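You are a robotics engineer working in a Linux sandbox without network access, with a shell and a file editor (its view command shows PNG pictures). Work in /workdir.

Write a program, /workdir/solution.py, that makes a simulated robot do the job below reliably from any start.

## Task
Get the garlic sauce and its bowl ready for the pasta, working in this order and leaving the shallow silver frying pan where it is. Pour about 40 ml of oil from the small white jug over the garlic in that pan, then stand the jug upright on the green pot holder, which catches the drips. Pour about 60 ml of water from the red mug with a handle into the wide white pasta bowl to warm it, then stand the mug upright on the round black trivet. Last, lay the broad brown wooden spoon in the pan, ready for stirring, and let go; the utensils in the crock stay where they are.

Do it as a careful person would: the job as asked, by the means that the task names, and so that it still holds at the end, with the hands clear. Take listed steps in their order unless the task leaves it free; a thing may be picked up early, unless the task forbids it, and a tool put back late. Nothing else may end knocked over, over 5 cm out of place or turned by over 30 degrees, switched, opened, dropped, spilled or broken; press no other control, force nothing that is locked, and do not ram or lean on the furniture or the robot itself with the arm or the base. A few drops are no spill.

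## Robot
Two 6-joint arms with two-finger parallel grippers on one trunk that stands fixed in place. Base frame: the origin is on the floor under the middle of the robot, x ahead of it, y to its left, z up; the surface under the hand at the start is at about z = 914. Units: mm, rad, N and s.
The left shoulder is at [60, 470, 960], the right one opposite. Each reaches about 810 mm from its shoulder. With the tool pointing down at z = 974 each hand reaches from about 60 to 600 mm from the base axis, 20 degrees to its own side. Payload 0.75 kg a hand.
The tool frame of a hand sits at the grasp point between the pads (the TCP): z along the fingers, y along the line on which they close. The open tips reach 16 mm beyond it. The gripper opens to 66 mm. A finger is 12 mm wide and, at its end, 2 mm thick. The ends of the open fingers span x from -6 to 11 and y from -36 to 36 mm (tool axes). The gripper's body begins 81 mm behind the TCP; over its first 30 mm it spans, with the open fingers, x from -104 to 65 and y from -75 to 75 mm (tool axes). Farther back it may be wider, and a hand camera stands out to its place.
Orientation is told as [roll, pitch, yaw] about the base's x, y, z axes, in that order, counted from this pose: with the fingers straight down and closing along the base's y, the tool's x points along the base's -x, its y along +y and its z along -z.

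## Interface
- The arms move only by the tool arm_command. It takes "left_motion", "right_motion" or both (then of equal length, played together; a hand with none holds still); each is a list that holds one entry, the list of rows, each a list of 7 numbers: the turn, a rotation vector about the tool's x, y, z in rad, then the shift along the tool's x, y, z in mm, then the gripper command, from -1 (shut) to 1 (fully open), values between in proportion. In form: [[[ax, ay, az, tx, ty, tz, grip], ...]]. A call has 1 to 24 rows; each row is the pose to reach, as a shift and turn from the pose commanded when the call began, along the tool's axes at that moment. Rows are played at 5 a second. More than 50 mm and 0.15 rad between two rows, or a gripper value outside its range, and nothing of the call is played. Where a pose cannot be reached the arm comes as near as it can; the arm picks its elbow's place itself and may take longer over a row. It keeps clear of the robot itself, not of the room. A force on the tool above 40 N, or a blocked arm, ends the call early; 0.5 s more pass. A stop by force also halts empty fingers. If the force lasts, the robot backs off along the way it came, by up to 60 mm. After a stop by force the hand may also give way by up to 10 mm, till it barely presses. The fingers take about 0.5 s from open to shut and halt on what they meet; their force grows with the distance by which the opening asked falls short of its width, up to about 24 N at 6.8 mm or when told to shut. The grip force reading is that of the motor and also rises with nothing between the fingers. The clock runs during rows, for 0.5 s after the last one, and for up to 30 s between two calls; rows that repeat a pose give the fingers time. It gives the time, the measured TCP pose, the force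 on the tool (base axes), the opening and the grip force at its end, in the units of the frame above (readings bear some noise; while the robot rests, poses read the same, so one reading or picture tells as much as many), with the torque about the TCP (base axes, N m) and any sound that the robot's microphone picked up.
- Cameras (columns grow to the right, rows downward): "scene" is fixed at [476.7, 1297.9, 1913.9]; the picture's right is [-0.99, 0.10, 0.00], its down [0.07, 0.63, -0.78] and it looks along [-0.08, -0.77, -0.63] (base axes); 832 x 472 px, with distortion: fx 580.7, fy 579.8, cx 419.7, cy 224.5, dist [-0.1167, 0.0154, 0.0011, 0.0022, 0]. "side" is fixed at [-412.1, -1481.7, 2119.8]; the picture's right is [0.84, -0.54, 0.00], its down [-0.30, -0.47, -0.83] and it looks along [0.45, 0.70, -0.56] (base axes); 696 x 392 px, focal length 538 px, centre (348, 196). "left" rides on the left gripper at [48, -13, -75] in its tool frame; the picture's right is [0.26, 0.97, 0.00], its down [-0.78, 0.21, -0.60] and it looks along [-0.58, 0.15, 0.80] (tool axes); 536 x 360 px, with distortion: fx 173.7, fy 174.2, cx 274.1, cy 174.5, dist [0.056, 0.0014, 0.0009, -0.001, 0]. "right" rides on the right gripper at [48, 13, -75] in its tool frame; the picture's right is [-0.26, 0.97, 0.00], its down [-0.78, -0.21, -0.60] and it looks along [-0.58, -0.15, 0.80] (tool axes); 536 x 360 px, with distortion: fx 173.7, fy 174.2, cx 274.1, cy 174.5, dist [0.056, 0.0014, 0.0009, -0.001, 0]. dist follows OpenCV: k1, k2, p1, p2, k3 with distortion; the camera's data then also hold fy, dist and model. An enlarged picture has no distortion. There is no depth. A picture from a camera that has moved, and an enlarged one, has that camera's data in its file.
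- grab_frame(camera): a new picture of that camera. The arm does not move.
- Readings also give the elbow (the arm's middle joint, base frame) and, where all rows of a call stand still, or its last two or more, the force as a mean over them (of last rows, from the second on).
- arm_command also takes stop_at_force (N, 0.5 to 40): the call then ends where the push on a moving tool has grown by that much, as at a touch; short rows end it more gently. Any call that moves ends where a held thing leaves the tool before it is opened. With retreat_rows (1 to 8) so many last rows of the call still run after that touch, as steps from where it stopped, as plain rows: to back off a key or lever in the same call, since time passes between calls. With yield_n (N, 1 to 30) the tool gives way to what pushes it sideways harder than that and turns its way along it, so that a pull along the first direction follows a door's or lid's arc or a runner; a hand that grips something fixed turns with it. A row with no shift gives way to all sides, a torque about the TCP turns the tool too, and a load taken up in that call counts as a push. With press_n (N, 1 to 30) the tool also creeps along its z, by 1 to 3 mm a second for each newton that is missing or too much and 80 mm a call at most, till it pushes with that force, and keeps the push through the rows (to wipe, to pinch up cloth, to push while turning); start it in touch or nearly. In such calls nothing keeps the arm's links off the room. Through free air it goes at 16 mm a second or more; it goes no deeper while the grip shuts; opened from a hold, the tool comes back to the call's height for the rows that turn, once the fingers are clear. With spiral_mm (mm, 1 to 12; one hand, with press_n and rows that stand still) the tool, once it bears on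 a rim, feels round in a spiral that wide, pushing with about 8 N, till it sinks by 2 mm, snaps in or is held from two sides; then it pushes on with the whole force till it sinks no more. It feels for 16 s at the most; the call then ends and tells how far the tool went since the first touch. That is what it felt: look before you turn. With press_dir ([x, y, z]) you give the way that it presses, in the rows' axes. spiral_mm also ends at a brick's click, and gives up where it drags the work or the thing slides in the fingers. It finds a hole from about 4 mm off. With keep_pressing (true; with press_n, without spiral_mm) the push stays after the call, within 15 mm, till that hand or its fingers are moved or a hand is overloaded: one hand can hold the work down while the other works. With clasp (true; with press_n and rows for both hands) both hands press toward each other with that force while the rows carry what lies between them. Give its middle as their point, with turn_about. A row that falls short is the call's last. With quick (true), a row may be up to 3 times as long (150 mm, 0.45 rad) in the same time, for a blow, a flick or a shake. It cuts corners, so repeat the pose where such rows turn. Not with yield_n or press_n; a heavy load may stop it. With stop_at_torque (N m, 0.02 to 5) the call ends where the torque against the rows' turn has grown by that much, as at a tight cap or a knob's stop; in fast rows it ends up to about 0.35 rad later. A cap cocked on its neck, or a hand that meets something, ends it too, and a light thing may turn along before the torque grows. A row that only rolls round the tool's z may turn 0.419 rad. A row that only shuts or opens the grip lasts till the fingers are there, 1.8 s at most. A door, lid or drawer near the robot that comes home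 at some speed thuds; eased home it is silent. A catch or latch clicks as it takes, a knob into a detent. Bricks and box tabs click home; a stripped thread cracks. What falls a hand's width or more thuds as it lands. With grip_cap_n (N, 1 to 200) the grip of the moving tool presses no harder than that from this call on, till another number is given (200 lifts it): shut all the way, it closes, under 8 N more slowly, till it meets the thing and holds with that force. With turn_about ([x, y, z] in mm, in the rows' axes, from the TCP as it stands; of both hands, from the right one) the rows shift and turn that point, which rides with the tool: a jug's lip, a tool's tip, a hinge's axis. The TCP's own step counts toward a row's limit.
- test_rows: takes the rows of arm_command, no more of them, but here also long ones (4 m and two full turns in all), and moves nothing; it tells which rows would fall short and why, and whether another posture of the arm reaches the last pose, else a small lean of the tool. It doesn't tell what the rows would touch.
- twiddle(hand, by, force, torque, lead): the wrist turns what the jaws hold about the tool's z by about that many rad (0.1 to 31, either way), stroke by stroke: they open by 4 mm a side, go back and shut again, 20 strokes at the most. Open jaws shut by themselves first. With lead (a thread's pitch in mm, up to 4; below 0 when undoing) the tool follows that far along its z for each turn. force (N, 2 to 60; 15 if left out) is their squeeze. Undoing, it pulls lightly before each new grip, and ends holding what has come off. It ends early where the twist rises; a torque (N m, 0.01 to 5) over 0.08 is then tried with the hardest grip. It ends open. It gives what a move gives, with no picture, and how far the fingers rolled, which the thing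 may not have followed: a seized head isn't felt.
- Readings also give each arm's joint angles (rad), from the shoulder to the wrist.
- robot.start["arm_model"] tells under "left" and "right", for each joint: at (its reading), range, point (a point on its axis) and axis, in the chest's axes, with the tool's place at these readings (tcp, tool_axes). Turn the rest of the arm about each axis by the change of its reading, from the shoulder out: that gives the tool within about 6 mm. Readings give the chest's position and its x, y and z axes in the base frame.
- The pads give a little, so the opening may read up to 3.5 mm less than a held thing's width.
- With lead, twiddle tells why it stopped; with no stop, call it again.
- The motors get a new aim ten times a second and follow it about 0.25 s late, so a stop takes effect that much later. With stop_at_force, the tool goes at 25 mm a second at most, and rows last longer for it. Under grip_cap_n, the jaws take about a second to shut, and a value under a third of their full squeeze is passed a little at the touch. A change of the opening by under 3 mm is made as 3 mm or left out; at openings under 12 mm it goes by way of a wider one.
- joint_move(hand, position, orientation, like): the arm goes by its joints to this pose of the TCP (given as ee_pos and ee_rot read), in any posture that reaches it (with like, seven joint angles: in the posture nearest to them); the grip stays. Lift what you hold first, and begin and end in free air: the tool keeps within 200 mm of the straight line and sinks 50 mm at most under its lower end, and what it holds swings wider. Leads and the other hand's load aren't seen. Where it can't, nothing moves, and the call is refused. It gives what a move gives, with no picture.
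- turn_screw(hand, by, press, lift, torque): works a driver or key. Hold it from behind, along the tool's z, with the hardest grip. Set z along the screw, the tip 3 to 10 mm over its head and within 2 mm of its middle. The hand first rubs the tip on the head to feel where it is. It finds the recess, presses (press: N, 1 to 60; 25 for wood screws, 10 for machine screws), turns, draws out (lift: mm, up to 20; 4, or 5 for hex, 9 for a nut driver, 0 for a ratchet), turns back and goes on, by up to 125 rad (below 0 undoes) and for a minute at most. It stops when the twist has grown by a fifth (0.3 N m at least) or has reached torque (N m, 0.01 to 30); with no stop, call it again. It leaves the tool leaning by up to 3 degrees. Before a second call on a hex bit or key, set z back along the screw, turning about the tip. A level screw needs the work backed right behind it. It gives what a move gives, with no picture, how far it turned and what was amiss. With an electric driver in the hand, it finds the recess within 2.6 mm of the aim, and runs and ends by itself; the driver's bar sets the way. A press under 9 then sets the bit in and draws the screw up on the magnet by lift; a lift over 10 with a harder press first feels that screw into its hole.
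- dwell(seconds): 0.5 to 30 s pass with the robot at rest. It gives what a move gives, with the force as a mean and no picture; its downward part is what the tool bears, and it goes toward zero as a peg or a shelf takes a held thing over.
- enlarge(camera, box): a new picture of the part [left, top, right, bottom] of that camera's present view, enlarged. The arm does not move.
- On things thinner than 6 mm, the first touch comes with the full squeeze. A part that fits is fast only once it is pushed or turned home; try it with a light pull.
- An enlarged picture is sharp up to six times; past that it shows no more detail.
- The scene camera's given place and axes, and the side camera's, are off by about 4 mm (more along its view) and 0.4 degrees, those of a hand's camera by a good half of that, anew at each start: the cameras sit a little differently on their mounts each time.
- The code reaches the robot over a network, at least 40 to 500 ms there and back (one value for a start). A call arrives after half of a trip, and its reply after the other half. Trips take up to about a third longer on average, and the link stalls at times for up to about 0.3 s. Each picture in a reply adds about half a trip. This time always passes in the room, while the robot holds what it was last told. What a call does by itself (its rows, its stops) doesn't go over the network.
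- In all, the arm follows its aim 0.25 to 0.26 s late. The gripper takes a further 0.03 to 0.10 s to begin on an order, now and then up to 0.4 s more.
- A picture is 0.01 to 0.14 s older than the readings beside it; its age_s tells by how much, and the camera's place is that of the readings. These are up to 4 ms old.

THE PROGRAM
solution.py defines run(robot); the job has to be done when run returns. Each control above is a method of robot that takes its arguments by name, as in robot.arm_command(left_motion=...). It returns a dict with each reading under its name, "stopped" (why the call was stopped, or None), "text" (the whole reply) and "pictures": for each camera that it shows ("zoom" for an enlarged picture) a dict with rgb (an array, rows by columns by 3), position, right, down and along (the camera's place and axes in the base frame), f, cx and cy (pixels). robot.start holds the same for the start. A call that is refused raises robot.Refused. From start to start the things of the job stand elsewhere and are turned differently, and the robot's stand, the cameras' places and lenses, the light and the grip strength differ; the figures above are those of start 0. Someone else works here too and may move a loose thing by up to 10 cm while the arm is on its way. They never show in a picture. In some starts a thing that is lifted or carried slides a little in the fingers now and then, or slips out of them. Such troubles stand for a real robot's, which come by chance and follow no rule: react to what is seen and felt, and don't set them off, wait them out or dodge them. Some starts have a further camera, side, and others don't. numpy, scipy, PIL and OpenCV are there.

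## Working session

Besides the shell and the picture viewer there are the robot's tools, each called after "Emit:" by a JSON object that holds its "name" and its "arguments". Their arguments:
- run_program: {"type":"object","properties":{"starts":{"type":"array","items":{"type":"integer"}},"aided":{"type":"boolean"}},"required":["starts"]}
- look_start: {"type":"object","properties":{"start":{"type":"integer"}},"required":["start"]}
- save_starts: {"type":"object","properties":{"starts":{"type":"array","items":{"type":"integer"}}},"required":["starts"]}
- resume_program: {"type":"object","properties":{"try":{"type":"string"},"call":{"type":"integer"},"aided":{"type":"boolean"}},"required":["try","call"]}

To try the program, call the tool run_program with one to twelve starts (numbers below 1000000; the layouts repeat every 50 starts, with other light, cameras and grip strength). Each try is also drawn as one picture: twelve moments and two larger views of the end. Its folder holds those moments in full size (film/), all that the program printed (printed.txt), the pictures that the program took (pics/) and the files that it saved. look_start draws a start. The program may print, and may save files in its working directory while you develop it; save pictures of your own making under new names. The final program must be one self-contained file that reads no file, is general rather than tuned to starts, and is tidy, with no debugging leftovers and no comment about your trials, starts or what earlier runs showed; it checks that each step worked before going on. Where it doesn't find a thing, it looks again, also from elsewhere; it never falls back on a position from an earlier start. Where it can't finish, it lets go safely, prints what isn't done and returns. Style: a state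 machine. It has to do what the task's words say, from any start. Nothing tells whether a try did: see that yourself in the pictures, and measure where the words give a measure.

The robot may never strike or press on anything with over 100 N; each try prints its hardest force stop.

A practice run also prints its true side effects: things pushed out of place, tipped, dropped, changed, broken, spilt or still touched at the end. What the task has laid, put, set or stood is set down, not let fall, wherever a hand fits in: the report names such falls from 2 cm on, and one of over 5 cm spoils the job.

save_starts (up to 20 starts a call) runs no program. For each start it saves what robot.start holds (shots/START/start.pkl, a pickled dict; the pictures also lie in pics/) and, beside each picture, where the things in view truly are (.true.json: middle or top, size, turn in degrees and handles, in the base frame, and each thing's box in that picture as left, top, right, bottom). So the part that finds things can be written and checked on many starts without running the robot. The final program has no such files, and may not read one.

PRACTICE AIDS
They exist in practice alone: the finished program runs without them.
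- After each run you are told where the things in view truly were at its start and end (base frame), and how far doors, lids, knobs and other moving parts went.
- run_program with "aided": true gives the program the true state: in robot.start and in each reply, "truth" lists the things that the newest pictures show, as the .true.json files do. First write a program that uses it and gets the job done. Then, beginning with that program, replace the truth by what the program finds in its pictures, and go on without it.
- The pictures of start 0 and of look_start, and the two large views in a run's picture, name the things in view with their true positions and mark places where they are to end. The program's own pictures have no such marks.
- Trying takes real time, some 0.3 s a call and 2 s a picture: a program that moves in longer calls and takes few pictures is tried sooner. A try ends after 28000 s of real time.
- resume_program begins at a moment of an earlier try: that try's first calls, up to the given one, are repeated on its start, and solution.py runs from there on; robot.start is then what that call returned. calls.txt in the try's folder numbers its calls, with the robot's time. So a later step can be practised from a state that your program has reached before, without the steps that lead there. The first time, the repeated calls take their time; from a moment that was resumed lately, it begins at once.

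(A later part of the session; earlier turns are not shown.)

View /workdir/viz/a.png

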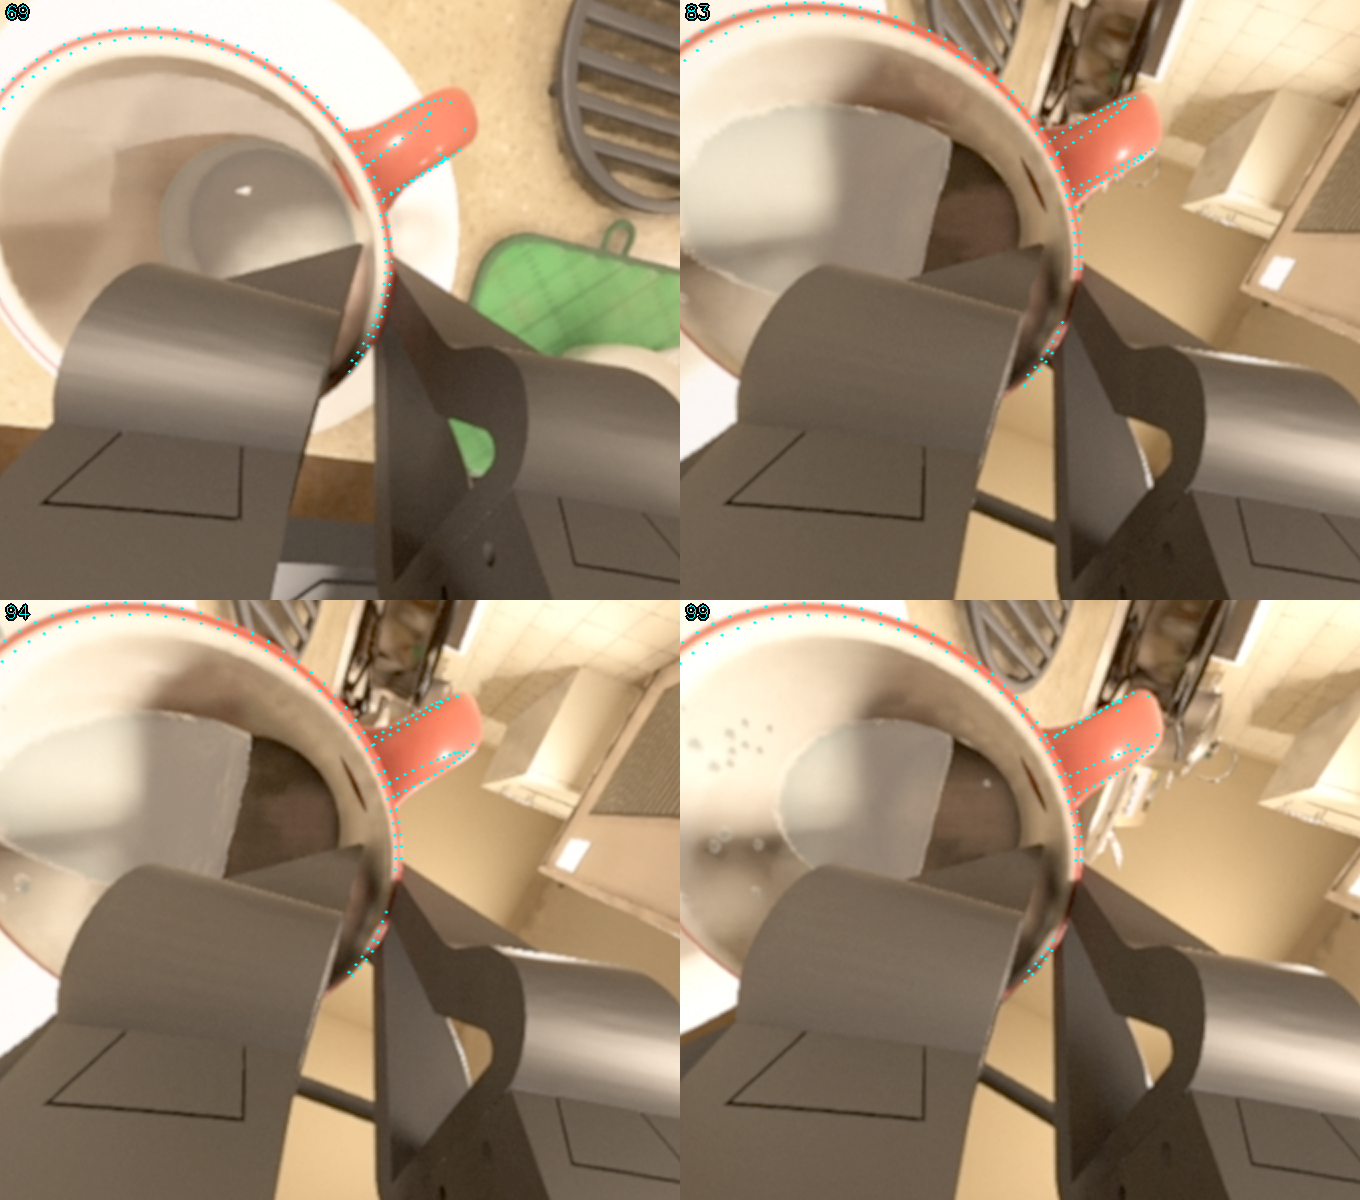

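```bash
cd /workdir; ls src dev | head -150; wc src/*; cat src/a_geometry.py src/b_pictures.py
```

```text
dev:
chk.py
circ.py
common.py
e1.py
e10.py
e11.py
e12.py
e13.py
e14.py
e14a.py
e15.py
e16.py
e17.py
e18.py
e19.py
e2.py
e20.py
e21.py
e22.py
e23.py
e24.py
e3.py
e4.py
e5.py
e6.py
e7.py
e8.py
e9.py
fit0.py
fr.pkl
fr.py
gz.py
herr.pkl
herr.py
herr2.py
hook.py
jugfit.pkl
jugviews.pkl
lev.py
lib.py
lib0.py
manh.py
mk.sh
mv.py
nn.sh
none.py
o0.pkl
o0.txt
o1.pkl
o1.txt
o52a.txt
o52b.txt
o56.pkl
p1.py
p2.py
p3.py
refine.py
refine2.py
shape.py
shape2.py
spoonviews.pkl
ss.sh
st.py
sub.py
sum6.sh
t1.py
t10.py
t11.py
t12.py
t13.py
t14.py
t15.py
t16.py
t17.py
t18.py
t19.py
t2.py
t20.py
t21.py
t22.py
t23.py
t24.py
t25.py
t26.py
t27.py
t28.py
t29.py
t3.py
t30.py
t31.py
t32.py
t33.py
t34.py
t35.py
t36.py
t37.py
t38.py
t39.py
t4.py
t40.py
t41.py
t42.py
t43.py
t44.py
t45.py
t46.py
t47.py
t48.py
t49.py
t4b.py
t5.py
t50.py
t51.py
t52.py
t53.py
t54.py
t55.py
t56.py
t57.py
t58.py
t6.py
t60.py
t61.py
t62.py
t63.py
t64.py
t65.py
t66.py
t67.py
t68.py
t7.py
t70.py
t71.py
t72.py
t73.py
t8.py
t80.py
t81.py
t82.py
t83.py
t84.py
t85.py
t86.py
t87.py
t88.py
t9.py
tmp_012_start1.pkl
tmp_013_start9.pkl
tmp_014_start1.pkl
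   177    924   6768 src/a_geometry.py
   210   1342  11095 src/b_pictures.py
   217   1560  12740 src/c_shapes.py
   180   1159   9493 src/d_search.py
   247   1379  12773 src/e_arm.py
   322   2703  19853 src/f_plan.py
   124    820   7155 src/g_kitchen.py
   282   1698  15194 src/h_cook.py
   293   1351  12804 src/i_program.py
  2052  12936 107875 total
"""Oil over the garlic, water into the pasta bowl, wooden spoon into the pan.

Lengths are in mm, angles in rad, volumes in ml. A pose is a 4 x 4 matrix in the base frame.
"""
from collections import Counter, namedtuple
from contextlib import suppress
from copy import copy
from dataclasses import dataclass
from enum import Enum, auto
from functools import cache, cached_property
from itertools import groupby, product

import cv2
import numpy as np
from scipy.interpolate import CubicSpline, PchipInterpolator
from scipy.optimize import least_squares
from scipy.spatial.transform import Rotation

COUNTER, PLATE = 914.0, 833.0    # heights of the worktop and of the plate between the arms
X, Y, Z = np.eye(3)
inv = np.linalg.inv
norm = np.linalg.norm


class Trouble(Exception):
    """A step did not work and has to be done again."""


# ---------------------------------------------------------------- geometry

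def rot(vector):
    vector = np.asarray(vector, float)
    return Rotation.from_rotvec(vector.reshape(-1, 3)).as_matrix().reshape(vector.shape + (3,))


def rotvec(matrix):
    return Rotation.from_matrix(matrix).as_rotvec()


def pose(rotation=np.eye(3), position=(0, 0, 0)):
    rotation, position = np.asarray(rotation), np.asarray(position)
    result = np.zeros(np.broadcast_shapes(rotation.shape[:-2], position.shape[:-1]) + (4, 4))
    result[..., :3, :3], result[..., :3, 3], result[..., 3, 3] = rotation, position, 1
    return result


def spin(axis, angle):
    return rot(np.multiply.outer(angle, axis))


def apply(frame, points):
    return np.asarray(points, float) @ np.swapaxes(frame[..., :3, :3], -1, -2) + (
        frame[..., None, :3, 3] if frame.ndim > 2 else frame[:3, 3])


def shifted(frame, step):
    return pose(frame[..., :3, :3], frame[..., :3, 3] + step)


def turned(frame, vector, pivot):
    rotation = rot(vector)
    return pose(rotation @ frame[:3, :3], pivot + rotation @ (frame[:3, 3] - pivot))


def difference(a, b):
    """The turn and the shift, in base axes, that lead from pose a to pose b."""
    return np.r_[rotvec(b[:3, :3] @ a[:3, :3].T), b[:3, 3] - a[:3, 3]]


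def nudged(frame, twist):
    return pose(rot(twist[:3]) @ frame[:3, :3], frame[:3, 3] + twist[3:])


def between(a, b, mm, rad):
    """Evenly spaced poses after a, up to b."""
    twist = difference(a, b)
    count = int(max(norm(twist[:3]) / rad, norm(twist[3:]) / mm)) + 1
    steps = np.outer(np.arange(1, count + 1) / count, twist)
    return pose(rot(steps[:, :3]) @ a[:3, :3], a[:3, 3] + steps[:, 3:])


def unit(vectors):
    return vectors / (norm(vectors, axis=-1, keepdims=True) + 1e-12)


def wrap(angle):
    return (angle + np.pi) % (2 * np.pi) - np.pi


def bearing(vector):
    return np.arctan2(vector[..., 1], vector[..., 0])


def polar(radius, angle, height=0.0):
    return np.stack(np.broadcast_arrays(radius * np.cos(angle), radius * np.sin(angle), height), -1)


def ramp(value, zero, one):
    return np.clip((value - zero) / (one - zero), 0, 1)


def around(count):
    return np.linspace(-np.pi, np.pi, count, endpoint=False)


def apart(a, b):
    """The level distance between two poses."""
    return norm((a - b)[..., :2, 3], axis=-1)


def tilt_of(frame):
    return np.arccos(np.clip(frame[2, 2], -1, 1))


def upright(frame, height=None):
    return pose(spin(Z, bearing(frame[:3, 0])), frame[:3, 3] if height is None else [*frame[:2, 3], height])


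# ---------------------------------------------------------------- kinematics

SHOULDER = {"left": np.array([60.0, 470.0, 960.0]), "right": np.array([60.0, -470.0, 960.0])}
MIRROR = {"left": -1, "right": 1}
UPPER_ARM, FOREARM, HAND_LENGTH, ELBOW_BEND = 305.9, 300.0, 199.7, 0.196
JOINT_MIN = np.array([-3.054, -1.815, 0.035, -3.054, -1.8326, -3.054])
JOINT_MAX = np.array([3.054, 1.2217, 3.107, 3.054, 2.145, 3.054])
LONGEST_LEVER = 462    # beyond it the shoulder can hold a vessel, but not raise it
DOWN = np.diag([-1.0, 1.0, -1.0])


def inverse_kinematics(side, tools, offsets):
    """The joint readings for each tool pose, elbow up and wrist bent forward, and how many rad they have to spare."""
    reach = tools[..., :3, 3] - HAND_LENGTH * tools[..., :3, 2] - SHOULDER[side]
    distance = norm(reach, axis=-1)
    cosine = (distance ** 2 - UPPER_ARM ** 2 - FOREARM ** 2) / (2 * UPPER_ARM * FOREARM)
    elbow, waist, mirror = np.arccos(np.clip(cosine, -1, 1)), bearing(reach), MIRROR[side]
    lift = np.arccos(reach[..., 2] / distance) - np.arctan2(FOREARM * np.sin(elbow), UPPER_ARM + FOREARM * np.cos(elbow))
    wrist = np.swapaxes(spin(Z, waist) @ spin(Y, lift + elbow), -1, -2) @ tools[..., :3, :3]
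    bend = np.arccos(np.clip(wrist[..., 2, 2], -1, 1))
    joints = np.stack([mirror * waist, lift - ELBOW_BEND, elbow + ELBOW_BEND, mirror * bearing(wrist[..., :2, 2]), bend,
                       mirror * np.arctan2(wrist[..., 2, 1], -wrist[..., 2, 0])], -1) - offsets
    slack = np.minimum(joints - JOINT_MIN, JOINT_MAX - joints).min(-1)
    stretch = np.where(cosine < 1, elbow - offsets[2], 1 - cosine)
    return joints, np.minimum(slack, np.minimum(stretch - 0.1, bend - 0.1))


def forward_kinematics(side, joints):
    """The tool pose, and the places of shoulder, elbow and wrist."""
    q, mirror = np.moveaxis(joints, -1, 0), MIRROR[side]
    waist = spin(Z, mirror * q[0])
    forearm = waist @ spin(Y, q[1] + q[2])
    hand = forearm @ spin(Z, mirror * q[3]) @ spin(Y, q[4]) @ spin(Z, mirror * q[5])
    elbow = SHOULDER[side] + UPPER_ARM * (waist @ spin(Y, q[1] + ELBOW_BEND))[..., 2]
    wrist = elbow + FOREARM * forearm[..., 2]
    return pose(hand, wrist + HAND_LENGTH * hand[..., 2]), np.stack(np.broadcast_arrays(SHOULDER[side], elbow, wrist), -2)


def lever(side, joints):
    """How far from the shoulder the weight of the arm and its load acts."""
    tool, links = forward_kinematics(side, joints)
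    middle = 0.3 * links[..., 1, :] + 0.5 * links[..., 2, :] + 0.2 * tool[..., :3, 3]
    return norm((middle - SHOULDER[side])[..., :2], axis=-1)


# Sections of a finger, with a margin: z, half its width, and the distances of its inner and outer face from the pad.
FINGER = np.array([(-72, 28, 7, 34), (-56, 26, 5.5, 34), (-44, 27.5, 5, 34), (-36, 23.5, 4.5, 25), (16, 9.5, -0.5, 9)])


def behind_fingers(points, eye, gap):
    """Which points the fingers cover for the hand's camera; all in tool axes."""
    depths = np.arange(-72, 16.1, 2)
    width, inner, outer = (np.interp(depths, FINGER[:, 0], sizes) for sizes in FINGER.T[1:])
    rays = (points - eye)[..., None, :]
    share = (depths - eye[2]) / np.maximum(rays[..., 2], 1e-3)
    x, y = abs(eye[0] + share * rays[..., 0]), abs(eye[1] + share * rays[..., 1]) - gap / 2
    return ((share < 1.05) & (x < width) & (y > inner) & (y < outer)).any(-1)


# ---------------------------------------------------------------- pictures

ANY, RED = 0, 1    # kinds of edge: any change of colour, or red on the inner side
Outline = namedtuple("Outline", "points tangents outward kinds")
Fit = namedtuple("Fit", "pose support")


def joined(outlines):
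    return Outline(*(np.concatenate(parts) for parts in zip(*outlines)))


def outline_of(points, tangents, outward, kind=ANY, keep=None):
    parts = (points, unit(tangents), np.broadcast_to(outward, points.shape), np.full(len(points), kind))
    return Outline(*(part if keep is None else part[keep] for part in parts))


def moved(outline, frame):
    rotation = frame[:3, :3].T
    return Outline(apply(frame, outline.points), outline.tangents @ rotation, outline.outward @ rotation, outline.kinds)


class Picture:
    """A picture with its camera model.

    `hidden` tells which points the robot's own body covers, and `closer` takes an enlarged picture around some points.
    """
    DIRECTIONS = 16

    def __init__(self, data):
        self.rgb = np.asarray(data["rgb"], np.uint8)
        self.size = np.array(self.rgb.shape[1::-1])
        self.focal = np.array([data["f"], data.get("fy") or data["f"]], float)
        self.centre = np.array([data["cx"], data["cy"]], float)
        self.distortion = np.array(data["dist"] if data.get("dist") is not None else np.zeros(5), float)
        self.pose = pose(np.column_stack([data["right"], data["down"], data["along"]]), data["position"])
        self.hidden = lambda points: np.zeros(points.shape[:-1], bool)
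        self.closer, self._edge_maps = None, {}

    @property
    def eye(self):
        return self.pose[:3, 3]

    def project(self, points):
        local = (points - self.eye) @ self.pose[:3, :3]
        x, y = np.moveaxis(np.clip(local[..., :2] / np.maximum(local[..., 2:], 1.0), -2, 2), -1, 0)
        k1, k2, p1, p2, k3 = self.distortion
        square = x * x + y * y
        gain = 1 + square * (k1 + square * (k2 + square * k3))
        return self.centre + self.focal * np.stack([x * gain + 2 * p1 * x * y + p2 * (square + 2 * x * x),
                                                    y * gain + 2 * p2 * x * y + p1 * (square + 2 * y * y)], -1)

    def shows(self, points):
        pixels = self.project(points)
        return ((pixels > 3) & (pixels < self.size - 4)).all(-1) & ~self.hidden(points)

    def cover(self, clouds):
        """Hide all that lies behind the hull of one of these clouds of points."""
        mask = np.zeros(self.size[::-1], np.uint8)
        for cloud in clouds:
            cv2.fillConvexPoly(mask, cv2.convexHull(self.project(cloud).astype(np.int32)), 1)
        self.hidden = lambda points: self.lookup(mask, self.project(points)) > 0

    def lookup(self, image, pixels):
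        index = np.clip(np.round(pixels).astype(int), 0, self.size - 1)
        return image[index[..., 1], index[..., 0]]

    def sample(self, image, pixels):
        pixels = pixels.astype(np.float32)
        return cv2.remap(image, pixels[..., 0], pixels[..., 1], cv2.INTER_LINEAR, borderMode=cv2.BORDER_REPLICATE)

    @cached_property
    def colour(self):
        """Log brightness, redness and yellowness: their steps hardly depend on the light."""
        logs = np.log(cv2.GaussianBlur(self.rgb.astype(np.float32), (0, 0), 0.8 if self.distortion.any() else 1.2) + 12)
        return np.dstack([logs.mean(2), 2.5 * (logs[..., 0] - logs[..., 1]), 2.5 * (logs[..., 1] - logs[..., 2])])

    def edge_map(self, slack):
        """Strength (0 to 1) of the edges within `slack` pixels, by kind and direction."""
        if not self._edge_maps:
            across, down = (cv2.Sobel(self.colour, cv2.CV_32F, k, 1 - k) / 8 for k in (1, 0))
            half = self.DIRECTIONS // 2
            slopes = [across * np.float32(np.cos(a)) + down * np.float32(np.sin(a)) for a in around(self.DIRECTIONS)[:half]]
            sizes = [cv2.sqrt(cv2.transform(s * s, np.ones((1, 3), np.float32))) for s in slopes]
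            plain = [(sizes[k] - 2 * sizes[k - half // 2]) / (sizes[k] + 0.03) for k in range(half)]
            red = [(sign * slopes[k][..., 1] - 2 * abs(slopes[k - half // 2][..., 1])) / (abs(slopes[k][..., 1]) + 0.1)
                   for sign in (-1, 1) for k in range(half)]
            self._edge_maps[0] = (255 * np.clip(plain + plain + red, 0, 1)).astype(np.uint8)
        if slack not in self._edge_maps:
            kernel = cv2.getStructuringElement(cv2.MORPH_ELLIPSE, (slack // 2 * 2 + 1,) * 2)
            self._edge_maps[slack] = np.array([cv2.GaussianBlur(cv2.dilate(layer, kernel), (0, 0), slack / 2)
                                               for layer in self._edge_maps[0]])
        return self._edge_maps[slack]

    def normals(self, outline):
        """Where an outline lies in the picture, and its outward normals there."""
        pixels = self.project(outline.points)
        along = unit(self.project(outline.points + 0.3 * outline.tangents) - pixels)
        normals = along[:, ::-1] * [1, -1]
        outward = self.project(outline.points + 0.3 * outline.outward) - pixels
        return pixels, normals * np.where((normals * outward).sum(1) < 0, -1, 1)[:, None]

    def edge_strength(self, pixels, normals, kinds, slack):
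        direction = np.round((bearing(normals) + np.pi) / (2 * np.pi) * self.DIRECTIONS).astype(int) % self.DIRECTIONS
        index = np.clip(np.round(pixels).astype(int), 0, self.size - 1)
        return self.edge_map(slack)[kinds * self.DIRECTIONS + direction, index[..., 1], index[..., 0]] / 255

    def nearest_edges(self, pixels, normals, kinds, span):
        """The offset along each normal to the best edge within `span` pixels, and its weight."""
        offsets = np.arange(-span - 0.5, span + 0.6, 0.5)
        slopes = 2 * np.gradient(self.sample(self.colour, pixels[:, None] + normals[:, None] * offsets[:, None]), axis=1)
        strength = np.where(kinds[:, None] == RED, np.maximum(-slopes[..., 1], 0) / 2, norm(slopes, axis=2))
        rows = np.arange(len(pixels))
        best = np.clip((strength * np.exp(-0.7 * (offsets / span) ** 2)).argmax(1), 1, len(offsets) - 2)
        before, peak, after = (strength[rows, best + k] for k in (-1, 0, 1))
        refinement = np.clip((before - after) / (2 * (before - 2 * peak + after) - 1e-9), -1, 1)
        return offsets[best] + refinement / 2, np.minimum(peak / 0.04, 1) * (peak >= np.maximum(before, after))


def visible_outline(picture, shape, frame):
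    outline = moved(shape.outline(apply(inv(frame), picture.eye)), frame)
    shown = picture.shows(outline.points)
    return Outline(*(part[shown] for part in outline))


def linearised(picture, shape, frame, modes):
    """A shape's edges in a picture, and how they move with each mode: a turn about its middle, with a shift."""
    outline = visible_outline(picture, shape, frame)
    if len(outline.points) < 20:
        return None
    pixels, normals = picture.normals(outline)
    motions = [np.cross(mode[:3], outline.points - apply(frame, shape.middle)) + mode[3:] for mode in modes]
    slopes = np.stack([(picture.project(outline.points + 1e-3 * m) - pixels) / 1e-3 for m in motions], -1)
    return pixels, normals, outline.kinds, slopes


def fit_shape(picture, shape, guess, modes):
    """Lay a shape's outline onto a picture. Each row of `modes` is a way in which the guess may be off, at a usual size."""
    amounts, random = np.zeros(len(modes)), np.random.default_rng(0)

    def placed():
        twist = amounts @ modes
        return shifted(turned(guess, twist[:3], apply(guess, shape.middle)), twist[3:])

    for slack in (16, 8, 4, 2):
        edges = linearised(picture, shape, placed(), modes)
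        if edges is None:
            return Fit(guess, 0.0)
        pixels, normals, kinds, slopes = edges
        leverage = norm(slopes, axis=1).mean(0)
        if slack > 2 and leverage.max() < slack * (1.5 if slack > 8 else 1):
            continue
        width = np.minimum(1, 2.5 * slack / leverage) if amounts.any() else 1
        trials = np.vstack([0 * amounts, random.normal(size=(2500, len(modes))) * width])
        for _ in range(5):
            strength = picture.edge_strength(pixels + np.einsum("nij,kj->kni", slopes, trials), normals, kinds, slack)
            best = trials[np.argsort(0.002 * ((amounts + trials) ** 2).sum(1) - strength.mean(1))[:25]]
            trials = np.vstack([best, np.repeat(best, 20, 0) + random.normal(size=(500, len(modes))) * best.std(0) * 0.5])
        amounts = amounts + best[0]
    for span in (4, 3, 2, 2):
        edges = linearised(picture, shape, placed(), modes)
        if edges is None:
            return Fit(guess, 0.0)
        pixels, normals, kinds, slopes = edges
        offsets, weights = picture.nearest_edges(pixels, normals, kinds, span)
        slopes, step = np.einsum("ni,nij->nj", normals, slopes), 0 * amounts
        for _ in range(6):
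            trust = weights / (1 + ((offsets - slopes @ step) / (0.35 * span)) ** 2) ** 2
            step = np.linalg.solve((slopes.T * trust) @ slopes + 4 * np.eye(len(modes)), (slopes.T * trust) @ offsets - 4 * amounts)
        amounts = amounts + step
    return Fit(placed(), picture.edge_strength(pixels + normals * (slopes @ step)[:, None], normals, kinds, 1).mean())


def straight_lines(picture):
    """The straight edges in a picture: the rays to their ends, in camera axes, and their lengths."""
    grid = np.stack(np.meshgrid(*(np.arange(0, n, 0.5) for n in picture.size)), -1)

    def rays(pixels):
        return np.insert((pixels - picture.centre) / picture.focal, 2, 1, axis=-1)

    grey = (255 * (picture.rgb.mean(2) / 255) ** 0.6).astype(np.uint8)
    straightened = picture.sample(grey, picture.project(apply(picture.pose, 2000 * rays(grid))))
    found = cv2.createLineSegmentDetector(cv2.LSD_REFINE_STD, 0.6, 0.7, 1.0).detect(straightened)[0]
    ends = np.zeros((0, 2, 2)) if found is None else found.reshape(-1, 2, 2) / 2
    lengths = norm(ends[:, 0] - ends[:, 1], axis=1)
    keep = (lengths > 10) & picture.shows(apply(picture.pose, 2000 * rays(ends.mean(1))))
    return unit(rays(ends[keep])), lengths[keep]


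def line_errors(lines, orientations):
    """For each camera orientation, the angle by which each line misses the nearest of the room's three directions."""
    normals, middles = (unit(v) @ np.swapaxes(orientations, -1, -2) for v in (np.cross(lines[:, 0], lines[:, 1]), lines.sum(1)))
    errors = normals / np.sqrt(np.maximum(1 - middles ** 2, 0.04))
    return np.take_along_axis(errors, abs(errors).argmin(-1)[..., None], -1)[..., 0]


def line_spread(lengths):
    return np.hypot(0.006, 1.2 / lengths ** 1.5)


def fixed_camera_turn(picture):
    """The small turn that makes the room's edges run along its three directions."""
    lines, lengths = straight_lines(picture)

    def residuals(scaled):
        misses = 2 * line_errors(lines, rot(0.007 * scaled) @ picture.pose[:3, :3]) / line_spread(lengths)
        return np.r_[0.7 * misses / np.sqrt(1 + misses ** 2 / 2), scaled]

    return 0.007 * least_squares(residuals, np.zeros(3)).x
```

```bash
cd /workdir; cat src/c_shapes.py src/d_search.py
```

```text
# ---------------------------------------------------------------- shapes

def tube(line, eye, half_width, half_depth):
    """Both sides of a thin bar along a line, as seen from the eye; its width lies along y."""
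    tangents = np.gradient(line, axis=0)
    side = unit(np.cross(tangents, line - eye))
    reach = np.hypot(half_width * side[:, 1], half_depth * norm(side[:, ::2], axis=1))[:, None]
    return np.vstack([line + reach * side, line - reach * side]), np.vstack([tangents] * 2), np.vstack([side, -side])


class Vessel:
    """A round vessel. Its origin is the middle of its foot, and its handle points along x.

    `looks` rates its colours from 0 to 1, `wet` the step in colour from its liquid up to its wall.
    `marks` are the heights on the wall at which the liquid's edge is read. A pinch that leans along the rim by more
    than `most_lean` is too loose for pouring.
    """
    yaws, stands_out, opening, gaps, least_support = np.zeros(1), False, 33, (2.5, 12), 0.3

    def __init__(self, name, profile, wall, floor, spout, handle, section, most_lean, marks, kind, wet, looks):
        heights, radii = np.transpose(profile)
        self.name, self.wall, self.floor, self.spout, self.section, self.kind = name, wall, floor, spout, section, kind
        self.height, self.reach, self.profile = heights[-1], radii.max(), PchipInterpolator(heights, radii)
        self.middle, self.most_lean, self.marks, self.wet, self.looks = 0.6 * self.height * Z, most_lean, marks, wet, looks
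        self.hull = np.vstack([polar(radius, around(8), height) for radius, height in ((45, 0), (80, 60), (50, self.height))])
        bend = PchipInterpolator(np.linspace(0, 1, len(handle)), handle)(np.linspace(0, 1, 30))
        self.handle = np.insert(bend, 1, 0, axis=1)
        rings = [polar(self.profile(height) - 6, around(10), height) for height in (6, 35, 65, self.height - 6)]
        self.skin = np.vstack(rings + [self.handle[8:24:5]])

    @cached_property
    def plain(self):
        """The same vessel without handle and spout: it looks alike however it is turned."""
        plain = copy(self)
        plain.handle, plain.spout = [], 0.0
        return plain

    def radius(self, height, angle):
        height = np.clip(height, 0, self.height)
        flare = np.clip((height - self.height + 21) / 21, 0, 1) ** 1.5
        return self.profile(height) + self.spout * flare * np.exp(-(wrap(angle - np.pi) / 0.345) ** 2)

    def rim(self, angle):
        return polar(self.radius(self.height, angle) - self.wall / 2, angle, self.height - self.wall / 2)

    def patch(self, eye):
        heights = np.repeat([25, 40, 55, 70], 5)
        return polar(self.profile(heights), bearing(eye) + np.tile(np.linspace(-0.8, 0.8, 5), 4), heights)

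    def inner_wall(self, height, angle):
        return polar(self.radius(height, angle) - self.wall, angle, height)

    def open_to(self, points, eye):
        """Which points of the inner wall the eye sees through the mouth."""
        flat = points.reshape(-1, 3)
        facing = (unit(flat * [1, 1, 0]) * unit(flat - eye)).sum(1) > 0.1
        return (facing & ~(self.depth_inside(flat, eye)[:, 2:] < self.wall + 1).any(1)).reshape(points.shape[:-1])

    @cached_property
    def cells(self):
        """The middles of the 2 mm cubes that make up the inside."""
        axes = np.arange(-39, 40, 2.0), np.arange(-39, 40, 2.0), np.arange(self.floor + 1, self.height, 2.0)
        cells = np.stack(np.meshgrid(*axes), -1).reshape(-1, 3)
        return cells[norm(cells[:, :2], axis=1) < self.radius(cells[:, 2], bearing(cells)) - self.wall]

    def volumes(self, up, levels):
        """The volumes under these levels when this direction, in the vessel's axes, points up."""
        heights = np.sort(self.cells @ up)
        return 0.008 * np.searchsorted(heights, np.add.outer(levels, np.linspace(-0.95, 0.95, 20))).mean(-1)

    def capacity(self, lip, tilt):
        """What stays inside at this tilt toward the lip: all that lies under the lowest crest on the way out."""
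        up = polar(-np.sin(tilt), lip, np.cos(tilt))
        wall = self.inner_wall(np.linspace(0.6, 0.99, 40)[:, None] * self.height, around(120))
        return self.volumes(up, (wall @ up).max(0).min())

    def tilt_for(self, lip, volume, height):
        """The tilt toward the lip at which so much liquid reaches this height on the wall."""
        tilts = np.linspace(0, 1.5, 31)
        volumes = [self.volumes(up, self.inner_wall(height, lip) @ up) for up in polar(-np.sin(tilts), lip, np.cos(tilts))]
        return np.interp(-volume, -np.array(volumes), tilts)

    def depth_inside(self, points, eye):
        """How deep the lines of sight from these points to the eye run inside the vessel's outer skin."""
        way = points[:, None] + unit(eye - points)[:, None] * np.linspace(2, 100, 34)[:, None]
        depth = self.radius(way[..., 2], bearing(way)) - norm(way[..., :2], axis=-1)
        return np.where((way[..., 2] > 0) & (way[..., 2] < self.height - self.wall / 2), depth, np.nan)

    def outline(self, eye):
        facing, distance = bearing(eye), norm(eye[:2])
        sides = []
        heights = np.linspace(4, self.height - 5, 400)
        radii = self.profile(heights)
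        cosine = (radii - self.profile(heights, 1) * (heights - eye[2])) / distance
        for sign in (1, -1):
            angles = facing + sign * np.arccos(np.clip(cosine, -1, 1))
            line = polar(radii, angles, heights)
            tangents, round_there = np.gradient(line, axis=0), self.radius(heights, angles) < radii + 0.3
            spaced = np.diff(np.cumsum(norm(tangents, axis=1)) // 3.3, prepend=-1) > 0
            sides.append(outline_of(line, tangents, polar(1, angles), self.kind, (abs(cosine) < 1) & round_there & spaced))
        angles = facing + np.linspace(-1.3, 1.3, 24)
        sides.append(outline_of(polar(self.profile(1.5), angles, 1.5), polar(1, angles + np.pi / 2), polar(1, angles), self.kind))
        if len(self.handle):
            sides.append(outline_of(*tube(self.handle, eye, *self.section), self.kind))
        body = joined(sides)
        clear = ~(self.depth_inside(body.points, eye) > 0.7).any(1)
        angles = around(96)
        line, tangents = self.rim(angles), self.rim(angles + 0.01) - self.rim(angles - 0.01)
        side = unit(np.cross(tangents, eye - line))
        nearness = (polar(1, angles) * unit(eye - line)).sum(1)
        outer = outline_of(line + side * self.wall / 2, tangents, side, self.kind, nearness < 0.1)
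        if self.kind == RED:
            inner = outline_of(polar(self.reach - 1.35, angles, self.height - 1.25), tangents, -side, RED)
        else:
            inner = outline_of(line - side * self.wall / 2, tangents, -side, ANY, nearness > -0.05)
        return joined([Outline(*(part[clear] for part in body)), outer, inner])


class Dish:
    """A round, flat thing whose origin lies on the counter; things rest on it at the height `floor`.

    `looks` rates the colours of its patch (radius, height) from 0 to 1. A stream may be aimed `aims` off its middle,
    and the lip is held `lead` beyond the aim, since a thin stream runs back under it.
    """
    yaws, stands_out = np.zeros(1), True

    def __init__(self, name, radius, height, patch, floor, looks, aims=(), lead=0):
        self.name, self.reach, self.height, self.floor, self.looks = name, radius, height, floor, looks
        self.middle, self.aims, self.lead = height * Z, aims, lead
        self.plain, self.spots = self, polar(patch[0] * np.sqrt(np.linspace(0.02, 1, 30)), 2.4 * np.arange(30), patch[1])

    def patch(self, eye):
        return self.spots

    def outline(self, eye):
        angles = around(90)
        return outline_of(polar(self.reach, angles, self.height), polar(1, angles + np.pi / 2), polar(1, angles))


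class Mat(Dish):
    """A square mat with round corners."""
    yaws = around(12) / 4

    def outline(self, eye):
        sides = [(polar(1, angle), polar(1, angle + np.pi / 2)) for angle in around(4)]
        steps = np.linspace(-0.6, 0.6, 16)[:, None]
        return joined([outline_of(self.reach * (out + steps * along) + self.middle, along + 0 * steps, out) for out, along in sides])


class Utensil:
    """A flat utensil with rounded edges. Its origin is its middle, and its blade points along x.

    `hold` is the pose at which it is pinched: near to where it balances, with x along the two edges there.
    `looks` rates the colours of its blade from 0 to 1.
    """
    middle, blade, rounding, opening, gaps, least_support = np.zeros(3), 110 * X, 2.5, 66, (3, 64), 0.37

    def __init__(self, name, corners, hold, looks):
        self.name, self.hold, self.looks = name, hold, looks
        corners = np.insert(corners + corners[:1], 2, 0, axis=1)
        lengths = np.r_[0, np.cumsum(norm(np.diff(corners, axis=0), axis=1))]
        curve, stations = CubicSpline(lengths, corners, bc_type="periodic"), np.arange(0, lengths[-1], 4)
        self.hull, self.tangents = curve(stations), unit(curve(stations, 1))
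        self.outward = np.cross(self.tangents, Z)
        self.skin = np.vstack([self.grown(-7), apply(hold, list(product([0], (-31, 31), (-8, 8))))])    # with the fingertips

    def grown(self, width):
        return (self.hull + width * self.outward)[::6]

    def outline(self, eye):
        side = unit(np.cross(self.tangents, eye - self.hull))
        side *= np.sign((side * self.outward).sum(1))[:, None]
        return outline_of(self.hull + self.rounding * (side - self.outward), self.tangents, side)


class Fingertips:
    """The ends of the open fingers, in tool axes."""
    middle = np.zeros(3)

    @staticmethod
    def outline(eye):
        edges, steps = [], np.linspace(1.5, 8, 10)[:, None]
        for side in (1, -1):
            corner = np.array([9.3, 33 * side, 16])
            for along, outward in ((-X, -side * Y), (unit(side * Y - 0.23 * X), X)):
                edges.append(outline_of(corner + steps * along, along + 0 * steps, outward))
        return joined(edges)


JUG = Vessel("jug", [(0, 27.7), (4, 29.1), (12, 31.6), (22, 34.7), (32, 37.4), (42, 37.1), (54, 34.7), (66, 32.0),
                     (78, 29.65), (88, 30.05), (100.2, 30.9)], wall=2.9, floor=4.0, spout=8.3,
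             handle=[(34.3, 83.1), (38.5, 85.7), (46.1, 87.4), (55.3, 85.9), (63.7, 80.8), (69.5, 72.8), (71.2, 63.7),
                     (68.6, 54.6), (63.3, 45.6), (56.3, 37.5), (48.2, 31.2), (41, 28.9)], section=(6.7, 4.5),
             most_lean=0.3, marks=(55, 70, 84), kind=ANY, wet=lambda light, red, yellow: 0.5 + 0.5 * ramp(light - yellow / 2, 0, 0.1),
             looks=lambda light, red, yellow: ramp(light, -1.0, -0.5) * ramp(yellow, 0.15, -0.05) * ramp(abs(red + 0.12), 0.5, 0.25))
MUG = Vessel("mug", [(0, 36.3), (3, 37.6), (8, 37.8), (30, 38.3), (60, 38.9), (88, 39.4), (95.5, 39.8)],
             wall=3.4, floor=5.0, spout=0.0,
             handle=[(45, 77.5), (51.6, 80.5), (59.1, 78.5), (66.4, 71.8), (71.4, 59.5), (69.5, 46.5), (61.9, 34.6),
                     (52, 27.2), (42, 23.2)], section=(6.9, 4.5),
             most_lean=0.6, marks=(42, 52, 62), kind=RED, wet=lambda light, red, yellow: 0.3 + 0.7 * ramp(red, 0, 0.04),
             looks=lambda light, red, yellow: ramp(red, 0.8, 1.8))
SPOON = Utensil("spoon", [(-152.5, -0.5), (-145.4, -8.4), (-127, -11.3), (-85.6, -10.8), (-39.5, -9.8), (-2.7, -10.5), (13.3, -13.1),
                          (27.1, -20.8), (48, -31.6), (75.7, -38.9), (103.2, -41.2), (128.5, -35.8), (145.3, -24.4), (151.7, -10.7),
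                          (151.8, 7.9), (147, 23.8), (133.2, 30.5), (107.8, 28.6), (75.8, 21.8), (48.1, 16), (24.9, 12),
                          (-2.7, 10.7), (-48.7, 10.6), (-94.8, 11.1), (-131.6, 11.3), (-145.3, 8.5)],
                hold=pose(spin(Z, -0.08), (61, -8.5, 0)),
                looks=lambda light, red, yellow: ramp(red, 0.25, 0.55) * ramp(yellow, 0.45, 0.85) * ramp(light, -0.9, -0.5))
PAN = Dish("pan", radius=133, height=63, patch=(75, 26), floor=26, aims=(0, 25, 48, 68),
           looks=lambda light, red, yellow: (0.4 + 0.6 * ramp(yellow, 0.1, 0.6)) * ramp(red, -1.2, -0.7))
BOWL = Dish("bowl", radius=115.5, height=44, patch=(100, 38), floor=8, aims=(0, 20), lead=20,
            looks=lambda light, red, yellow: ramp(light, 0.0, 0.3) * ramp(yellow, 0.0, -0.25))
TRIVET = Dish("trivet", radius=90, height=14.5, patch=(80, 16), floor=18,
              looks=lambda light, red, yellow: (ramp(light, 0.0, -0.3) * ramp(light, -1.6, -1.2)
                                                * ramp(np.hypot(red, yellow + 0.1), 0.6, 0.3)))
HOLDER = Mat("pot holder", radius=92, height=6, patch=(75, 12), floor=12, looks=lambda light, red, yellow: ramp(red, -0.4, -0.9))


# ---------------------------------------------------------------- finding things

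def grid_around(centre, reach, step):
    axes = [np.arange(-r, r + 1e-6, step) for r in np.broadcast_to(reach, 2)]
    return np.insert(np.stack(np.meshgrid(*axes), -1).reshape(-1, 2), 2, 0, axis=1) + centre


def worktop(side):
    """The spots on the counter, the stove and the middle of the robot's plate that an arm can work at."""
    spots = np.vstack([grid_around([560, 0, COUNTER], (330, 900), 6), grid_around([60, 0, COUNTER], (108, 150), 6)])
    return spots[norm((spots - SHOULDER[side])[:, :2], axis=1) < 840]


def counter_colour(picture):
    """The colour of the free counter on the left; where that is out of view, the middling colour of the picture."""
    points = grid_around([560, 400, COUNTER], (200, 350), 20)
    points = points[picture.shows(points)]
    colours = picture.lookup(picture.colour, picture.project(points)) if len(points) > 100 else picture.colour[::4, ::4]
    return np.median(colours.reshape(-1, 3), axis=0)


def masked_mean(values, shown):
    return (values * shown).sum(-1) / (shown.sum(-1) + 0.1 * shown.shape[-1]) * 1.1


def all_round(strength, shown, normals):
    """A mean of edge strengths that is high only if the edges show on all sides."""
    sectors = np.eye(8)[np.round(bearing(normals) / (np.pi / 4)).astype(int) % 8]
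    means = ((strength * shown) @ sectors + 0.4) / (shown @ sectors + 2)
    return np.exp(np.log(means).mean(-1))


def match(picture, shape, spots, yaw, reference, slack):
    """How well colours and edges fit the shape if it stands on each of these neighbouring spots."""
    frame = pose(spin(Z, yaw), spots.mean(0))
    eye, steps = apply(inv(frame), picture.eye), (spots - frame[:3, 3])[:, None]

    def looks(pixels):
        return shape.looks(*np.moveaxis(picture.sample(picture.colour, pixels) - reference, -1, 0))

    points = apply(frame, shape.patch(eye)) + steps
    pixels = picture.project(points)
    scores = masked_mean(looks(pixels), picture.shows(points))
    likely = scores > 0.2
    if likely.any():
        outline = moved(shape.outline(eye), frame)
        points, normals = outline.points + steps[likely], picture.normals(outline)[1]
        pixels = picture.project(points)
        strength = picture.edge_strength(pixels, normals, outline.kinds, slack)
        if shape.stands_out:
            strength *= 1 - 0.7 * looks(pixels + normals * 12 * picture.focal[0] / norm(eye))
        scores[likely] *= all_round(strength, picture.shows(points), normals)
    return scores * likely


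def best_place(picture, shape, spots, reference):
    scores = np.array([match(picture, shape, spots, yaw, reference, 1) for yaw in shape.yaws])
    turn, spot = np.unravel_index(scores.argmax(), scores.shape)
    return scores.max(), pose(spin(Z, shape.yaws[turn]), spots[spot])


def likely_places(picture, shape, spots, reference):
    """The best few poses of a shape on or near the spots, each with its score."""
    tiles = np.unique(spots // 250, axis=0, return_inverse=True)[1].ravel()
    scores = np.zeros(len(spots))
    for tile in range(tiles.max() + 1):
        scores[tiles == tile] = match(picture, shape, spots[tiles == tile], 0.0, reference, 2)
    found = []
    while len(found) < 6 and scores.max() > 0.02:
        seed = spots[scores.argmax()]
        scores[norm(spots - seed, axis=1) < 50] = 0
        found.append(best_place(picture, shape, grid_around(seed, shape.reach / 5, 2.5), reference))
    return sorted(found, key=lambda item: -item[0])


def blade_match(picture, colours, utensil, frames):
    """How well a map of the blade's colours fills the blade in each pose, and no more than that."""
    inside, outside = (masked_mean(picture.lookup(colours, picture.project(points)), picture.shows(points))
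                       for points in (apply(frames, ring[ring[:, 0] > 80]) for ring in map(utensil.grown, (-10, 12))))
    return inside * (1 - outside)


def likely_lies(picture, colours, utensil, spots):
    """The best few poses of a utensil with its blade over one of the spots, level or with its handle propped up."""
    def score(frames):
        points = apply(frames, utensil.hull[::2])
        pixels = picture.project(points)
        along = picture.project(apply(frames, (utensil.hull + utensil.tangents)[::2])) - pixels
        edges = picture.edge_strength(pixels, along[..., ::-1] * [1, -1], ANY, 2)
        return blade_match(picture, colours, utensil, frames) * masked_mean(edges, picture.shows(points))

    spots = spots[picture.shows(spots) & (picture.lookup(colours, picture.project(spots)) > 0.4)]
    if not len(spots):
        return []
    turns = (spin(Z, around(120))[:, None] @ spin(Y, [0, 0.18])).reshape(-1, 1, 3, 3)
    frames, found = pose(turns, spots) @ pose(position=-utensil.blade), []
    scores = np.array([score(row) for row in frames])
    while len(found) < 4 and scores.max() > 0.08:
        turn, spot = np.unravel_index(scores.argmax(), scores.shape)
        found.append(frames[turn, spot])
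        note("lie", scores.max())
        scores[(turns[:, 0, :, 0] @ turns[turn, 0, :, 0] > 0.97)[:, None] & (norm(spots - spots[spot], axis=1) < 50)] = 0
    return found


def fit_utensil(picture, utensil, guesses, doubt):
    """Fit a utensil that lies about as in one of the guesses."""
    def fitted(start, size):
        turns = np.column_stack([start[:3, :3].T * [[0.012], [0.005], [0.005]], np.zeros((3, 3))])
        return fit_shape(picture, utensil, start, size * np.vstack([turns, np.eye(6)[3:]]))

    best = max((fitted(guess, doubt) for guess in guesses), key=lambda fit: fit.support)
    return fitted(best.pose, 3)


def recognise(picture, vessel, guess, tilt, shift):
    """Fit a standing vessel whose handle may point anywhere."""
    body = fit_shape(picture, vessel.plain, guess, np.diag([tilt, tilt, 1e-3, shift, shift, 3 + shift * tilt * 10])).pose
    turns = body @ pose(spin(Z, around(72)))
    scores = []
    for turn in turns:
        outline = visible_outline(picture, vessel, turn)
        scores.append((picture.edge_strength(*picture.normals(outline), outline.kinds, 4) - 0.15).sum())
    return fit_shape(picture, vessel, turns[np.argmax(scores)], np.diag([tilt, tilt, 0.08, 2, 2, 2]))


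def slips(thing, frame, tool):
    """The ways in which a pinched thing may have moved in the fingers, as modes for a fit."""
    up, across, lever = frame[:3, 2], tool[:3, 1], apply(frame, thing.middle) - apply(tool, 7 * Z)
    along = np.cross(up, across)
    hinges = [np.r_[axis, np.cross(axis, lever)] for axis in (0.04 * across, 0.045 * along, 0.12 * up)]
    return np.array(hinges + [np.r_[0.08 * up, 0, 0, 0]] + [np.r_[0, 0, 0, step] for step in (3 * up, 1.5 * across, 1.5 * along)])


def fit_in_hand(picture, thing, guess, tool):
    """Fit a pinched thing, which may have slid along the fingers or swung far round the line between the pads."""
    fits, inward = [], np.sign(apply(inv(tool) @ guess, thing.middle)[1])
    for slide, swing in sorted(product((0, 12, 24), (0, 0.17, -0.17, 0.35, -0.35, 0.55, -0.55)), key=lambda g: g[0] / 50 + abs(g[1])):
        start = turned(shifted(guess, slide * tool[:3, 2]), tool[:3, :3] @ (slide / 120 * inward, swing, 0), apply(tool, 7 * Z))
        fits.append(fit_shape(picture, thing, start, slips(thing, start, tool)))
        if fits[-1].support > (0.42 if slide or swing else 0.35):
            break
    best = max(fits, key=lambda fit: fit.support - 0.1 * norm(difference(guess, fit.pose)[:3])).pose
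    return fit_shape(picture, thing, best, slips(thing, best, tool) / 2)


VOLUMES = np.arange(5, 200, 0.5)


def filling_scores(picture, vessel, frame):
    """For each of VOLUMES, how clearly the picture shows the edge that so much liquid would draw on the inner wall."""
    wall, up = vessel.inner_wall(np.arange(vessel.floor + 2, vessel.height - 4, 0.4)[:, None], around(120)), frame[2, :3]
    shown = vessel.open_to(wall[::5], apply(inv(frame), picture.eye)) & picture.shows(apply(frame, wall[::5]))
    shown = np.repeat(shown, 5, 0)[:len(wall)]
    if not shown.any():
        return 0 * VOLUMES
    facing = np.cross(np.gradient(wall, axis=1), np.gradient(wall, axis=0))[shown]
    level = np.cross(up, facing)
    pixels, normals = picture.normals(moved(outline_of(wall[shown], level, unit(np.cross(facing, level))), frame))

    def step(way):
        taps = [np.sign(k) * picture.sample(picture.colour, (pixels + k * way + j * way[:, ::-1] * [1, -1])[None])[0]
                for k in (-3, -1.5, 1.5, 3) for j in (-3, 0, 3)]
        return 2 * np.mean(taps, axis=0)

    across, along = step(normals), step(normals[:, ::-1] * [1, -1])
    size = norm(across, axis=1)
    strength = np.clip((size - 1.5 * norm(along, axis=1)) / (size + 0.06), 0, 1) * vessel.wet(*across.T)
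    nearness = np.maximum(1 - abs(VOLUMES[:, None] - vessel.volumes(up, wall[shown] @ up)) / 2, 0)
    return nearness @ strength / (nearness.sum(1) + 15)


def read_filling(scores, expected, doubt):
    """The volume that each picture's scores show near the one that they agree on; NaN where a picture shows none."""
    blur = np.exp(-0.5 * ((VOLUMES[:, None] - VOLUMES) / 4) ** 2)
    agreed = np.mean([(blur * row).max(1) for row in scores], axis=0) * np.exp(-0.1 * ((VOLUMES - expected) / doubt) ** 2)
    near = np.array(scores) * np.exp(-0.5 * ((VOLUMES - VOLUMES[agreed.argmax()]) / 10) ** 2)
    return np.where(near.max(1) > 0.17, VOLUMES[near.argmax(1)], np.nan)
```

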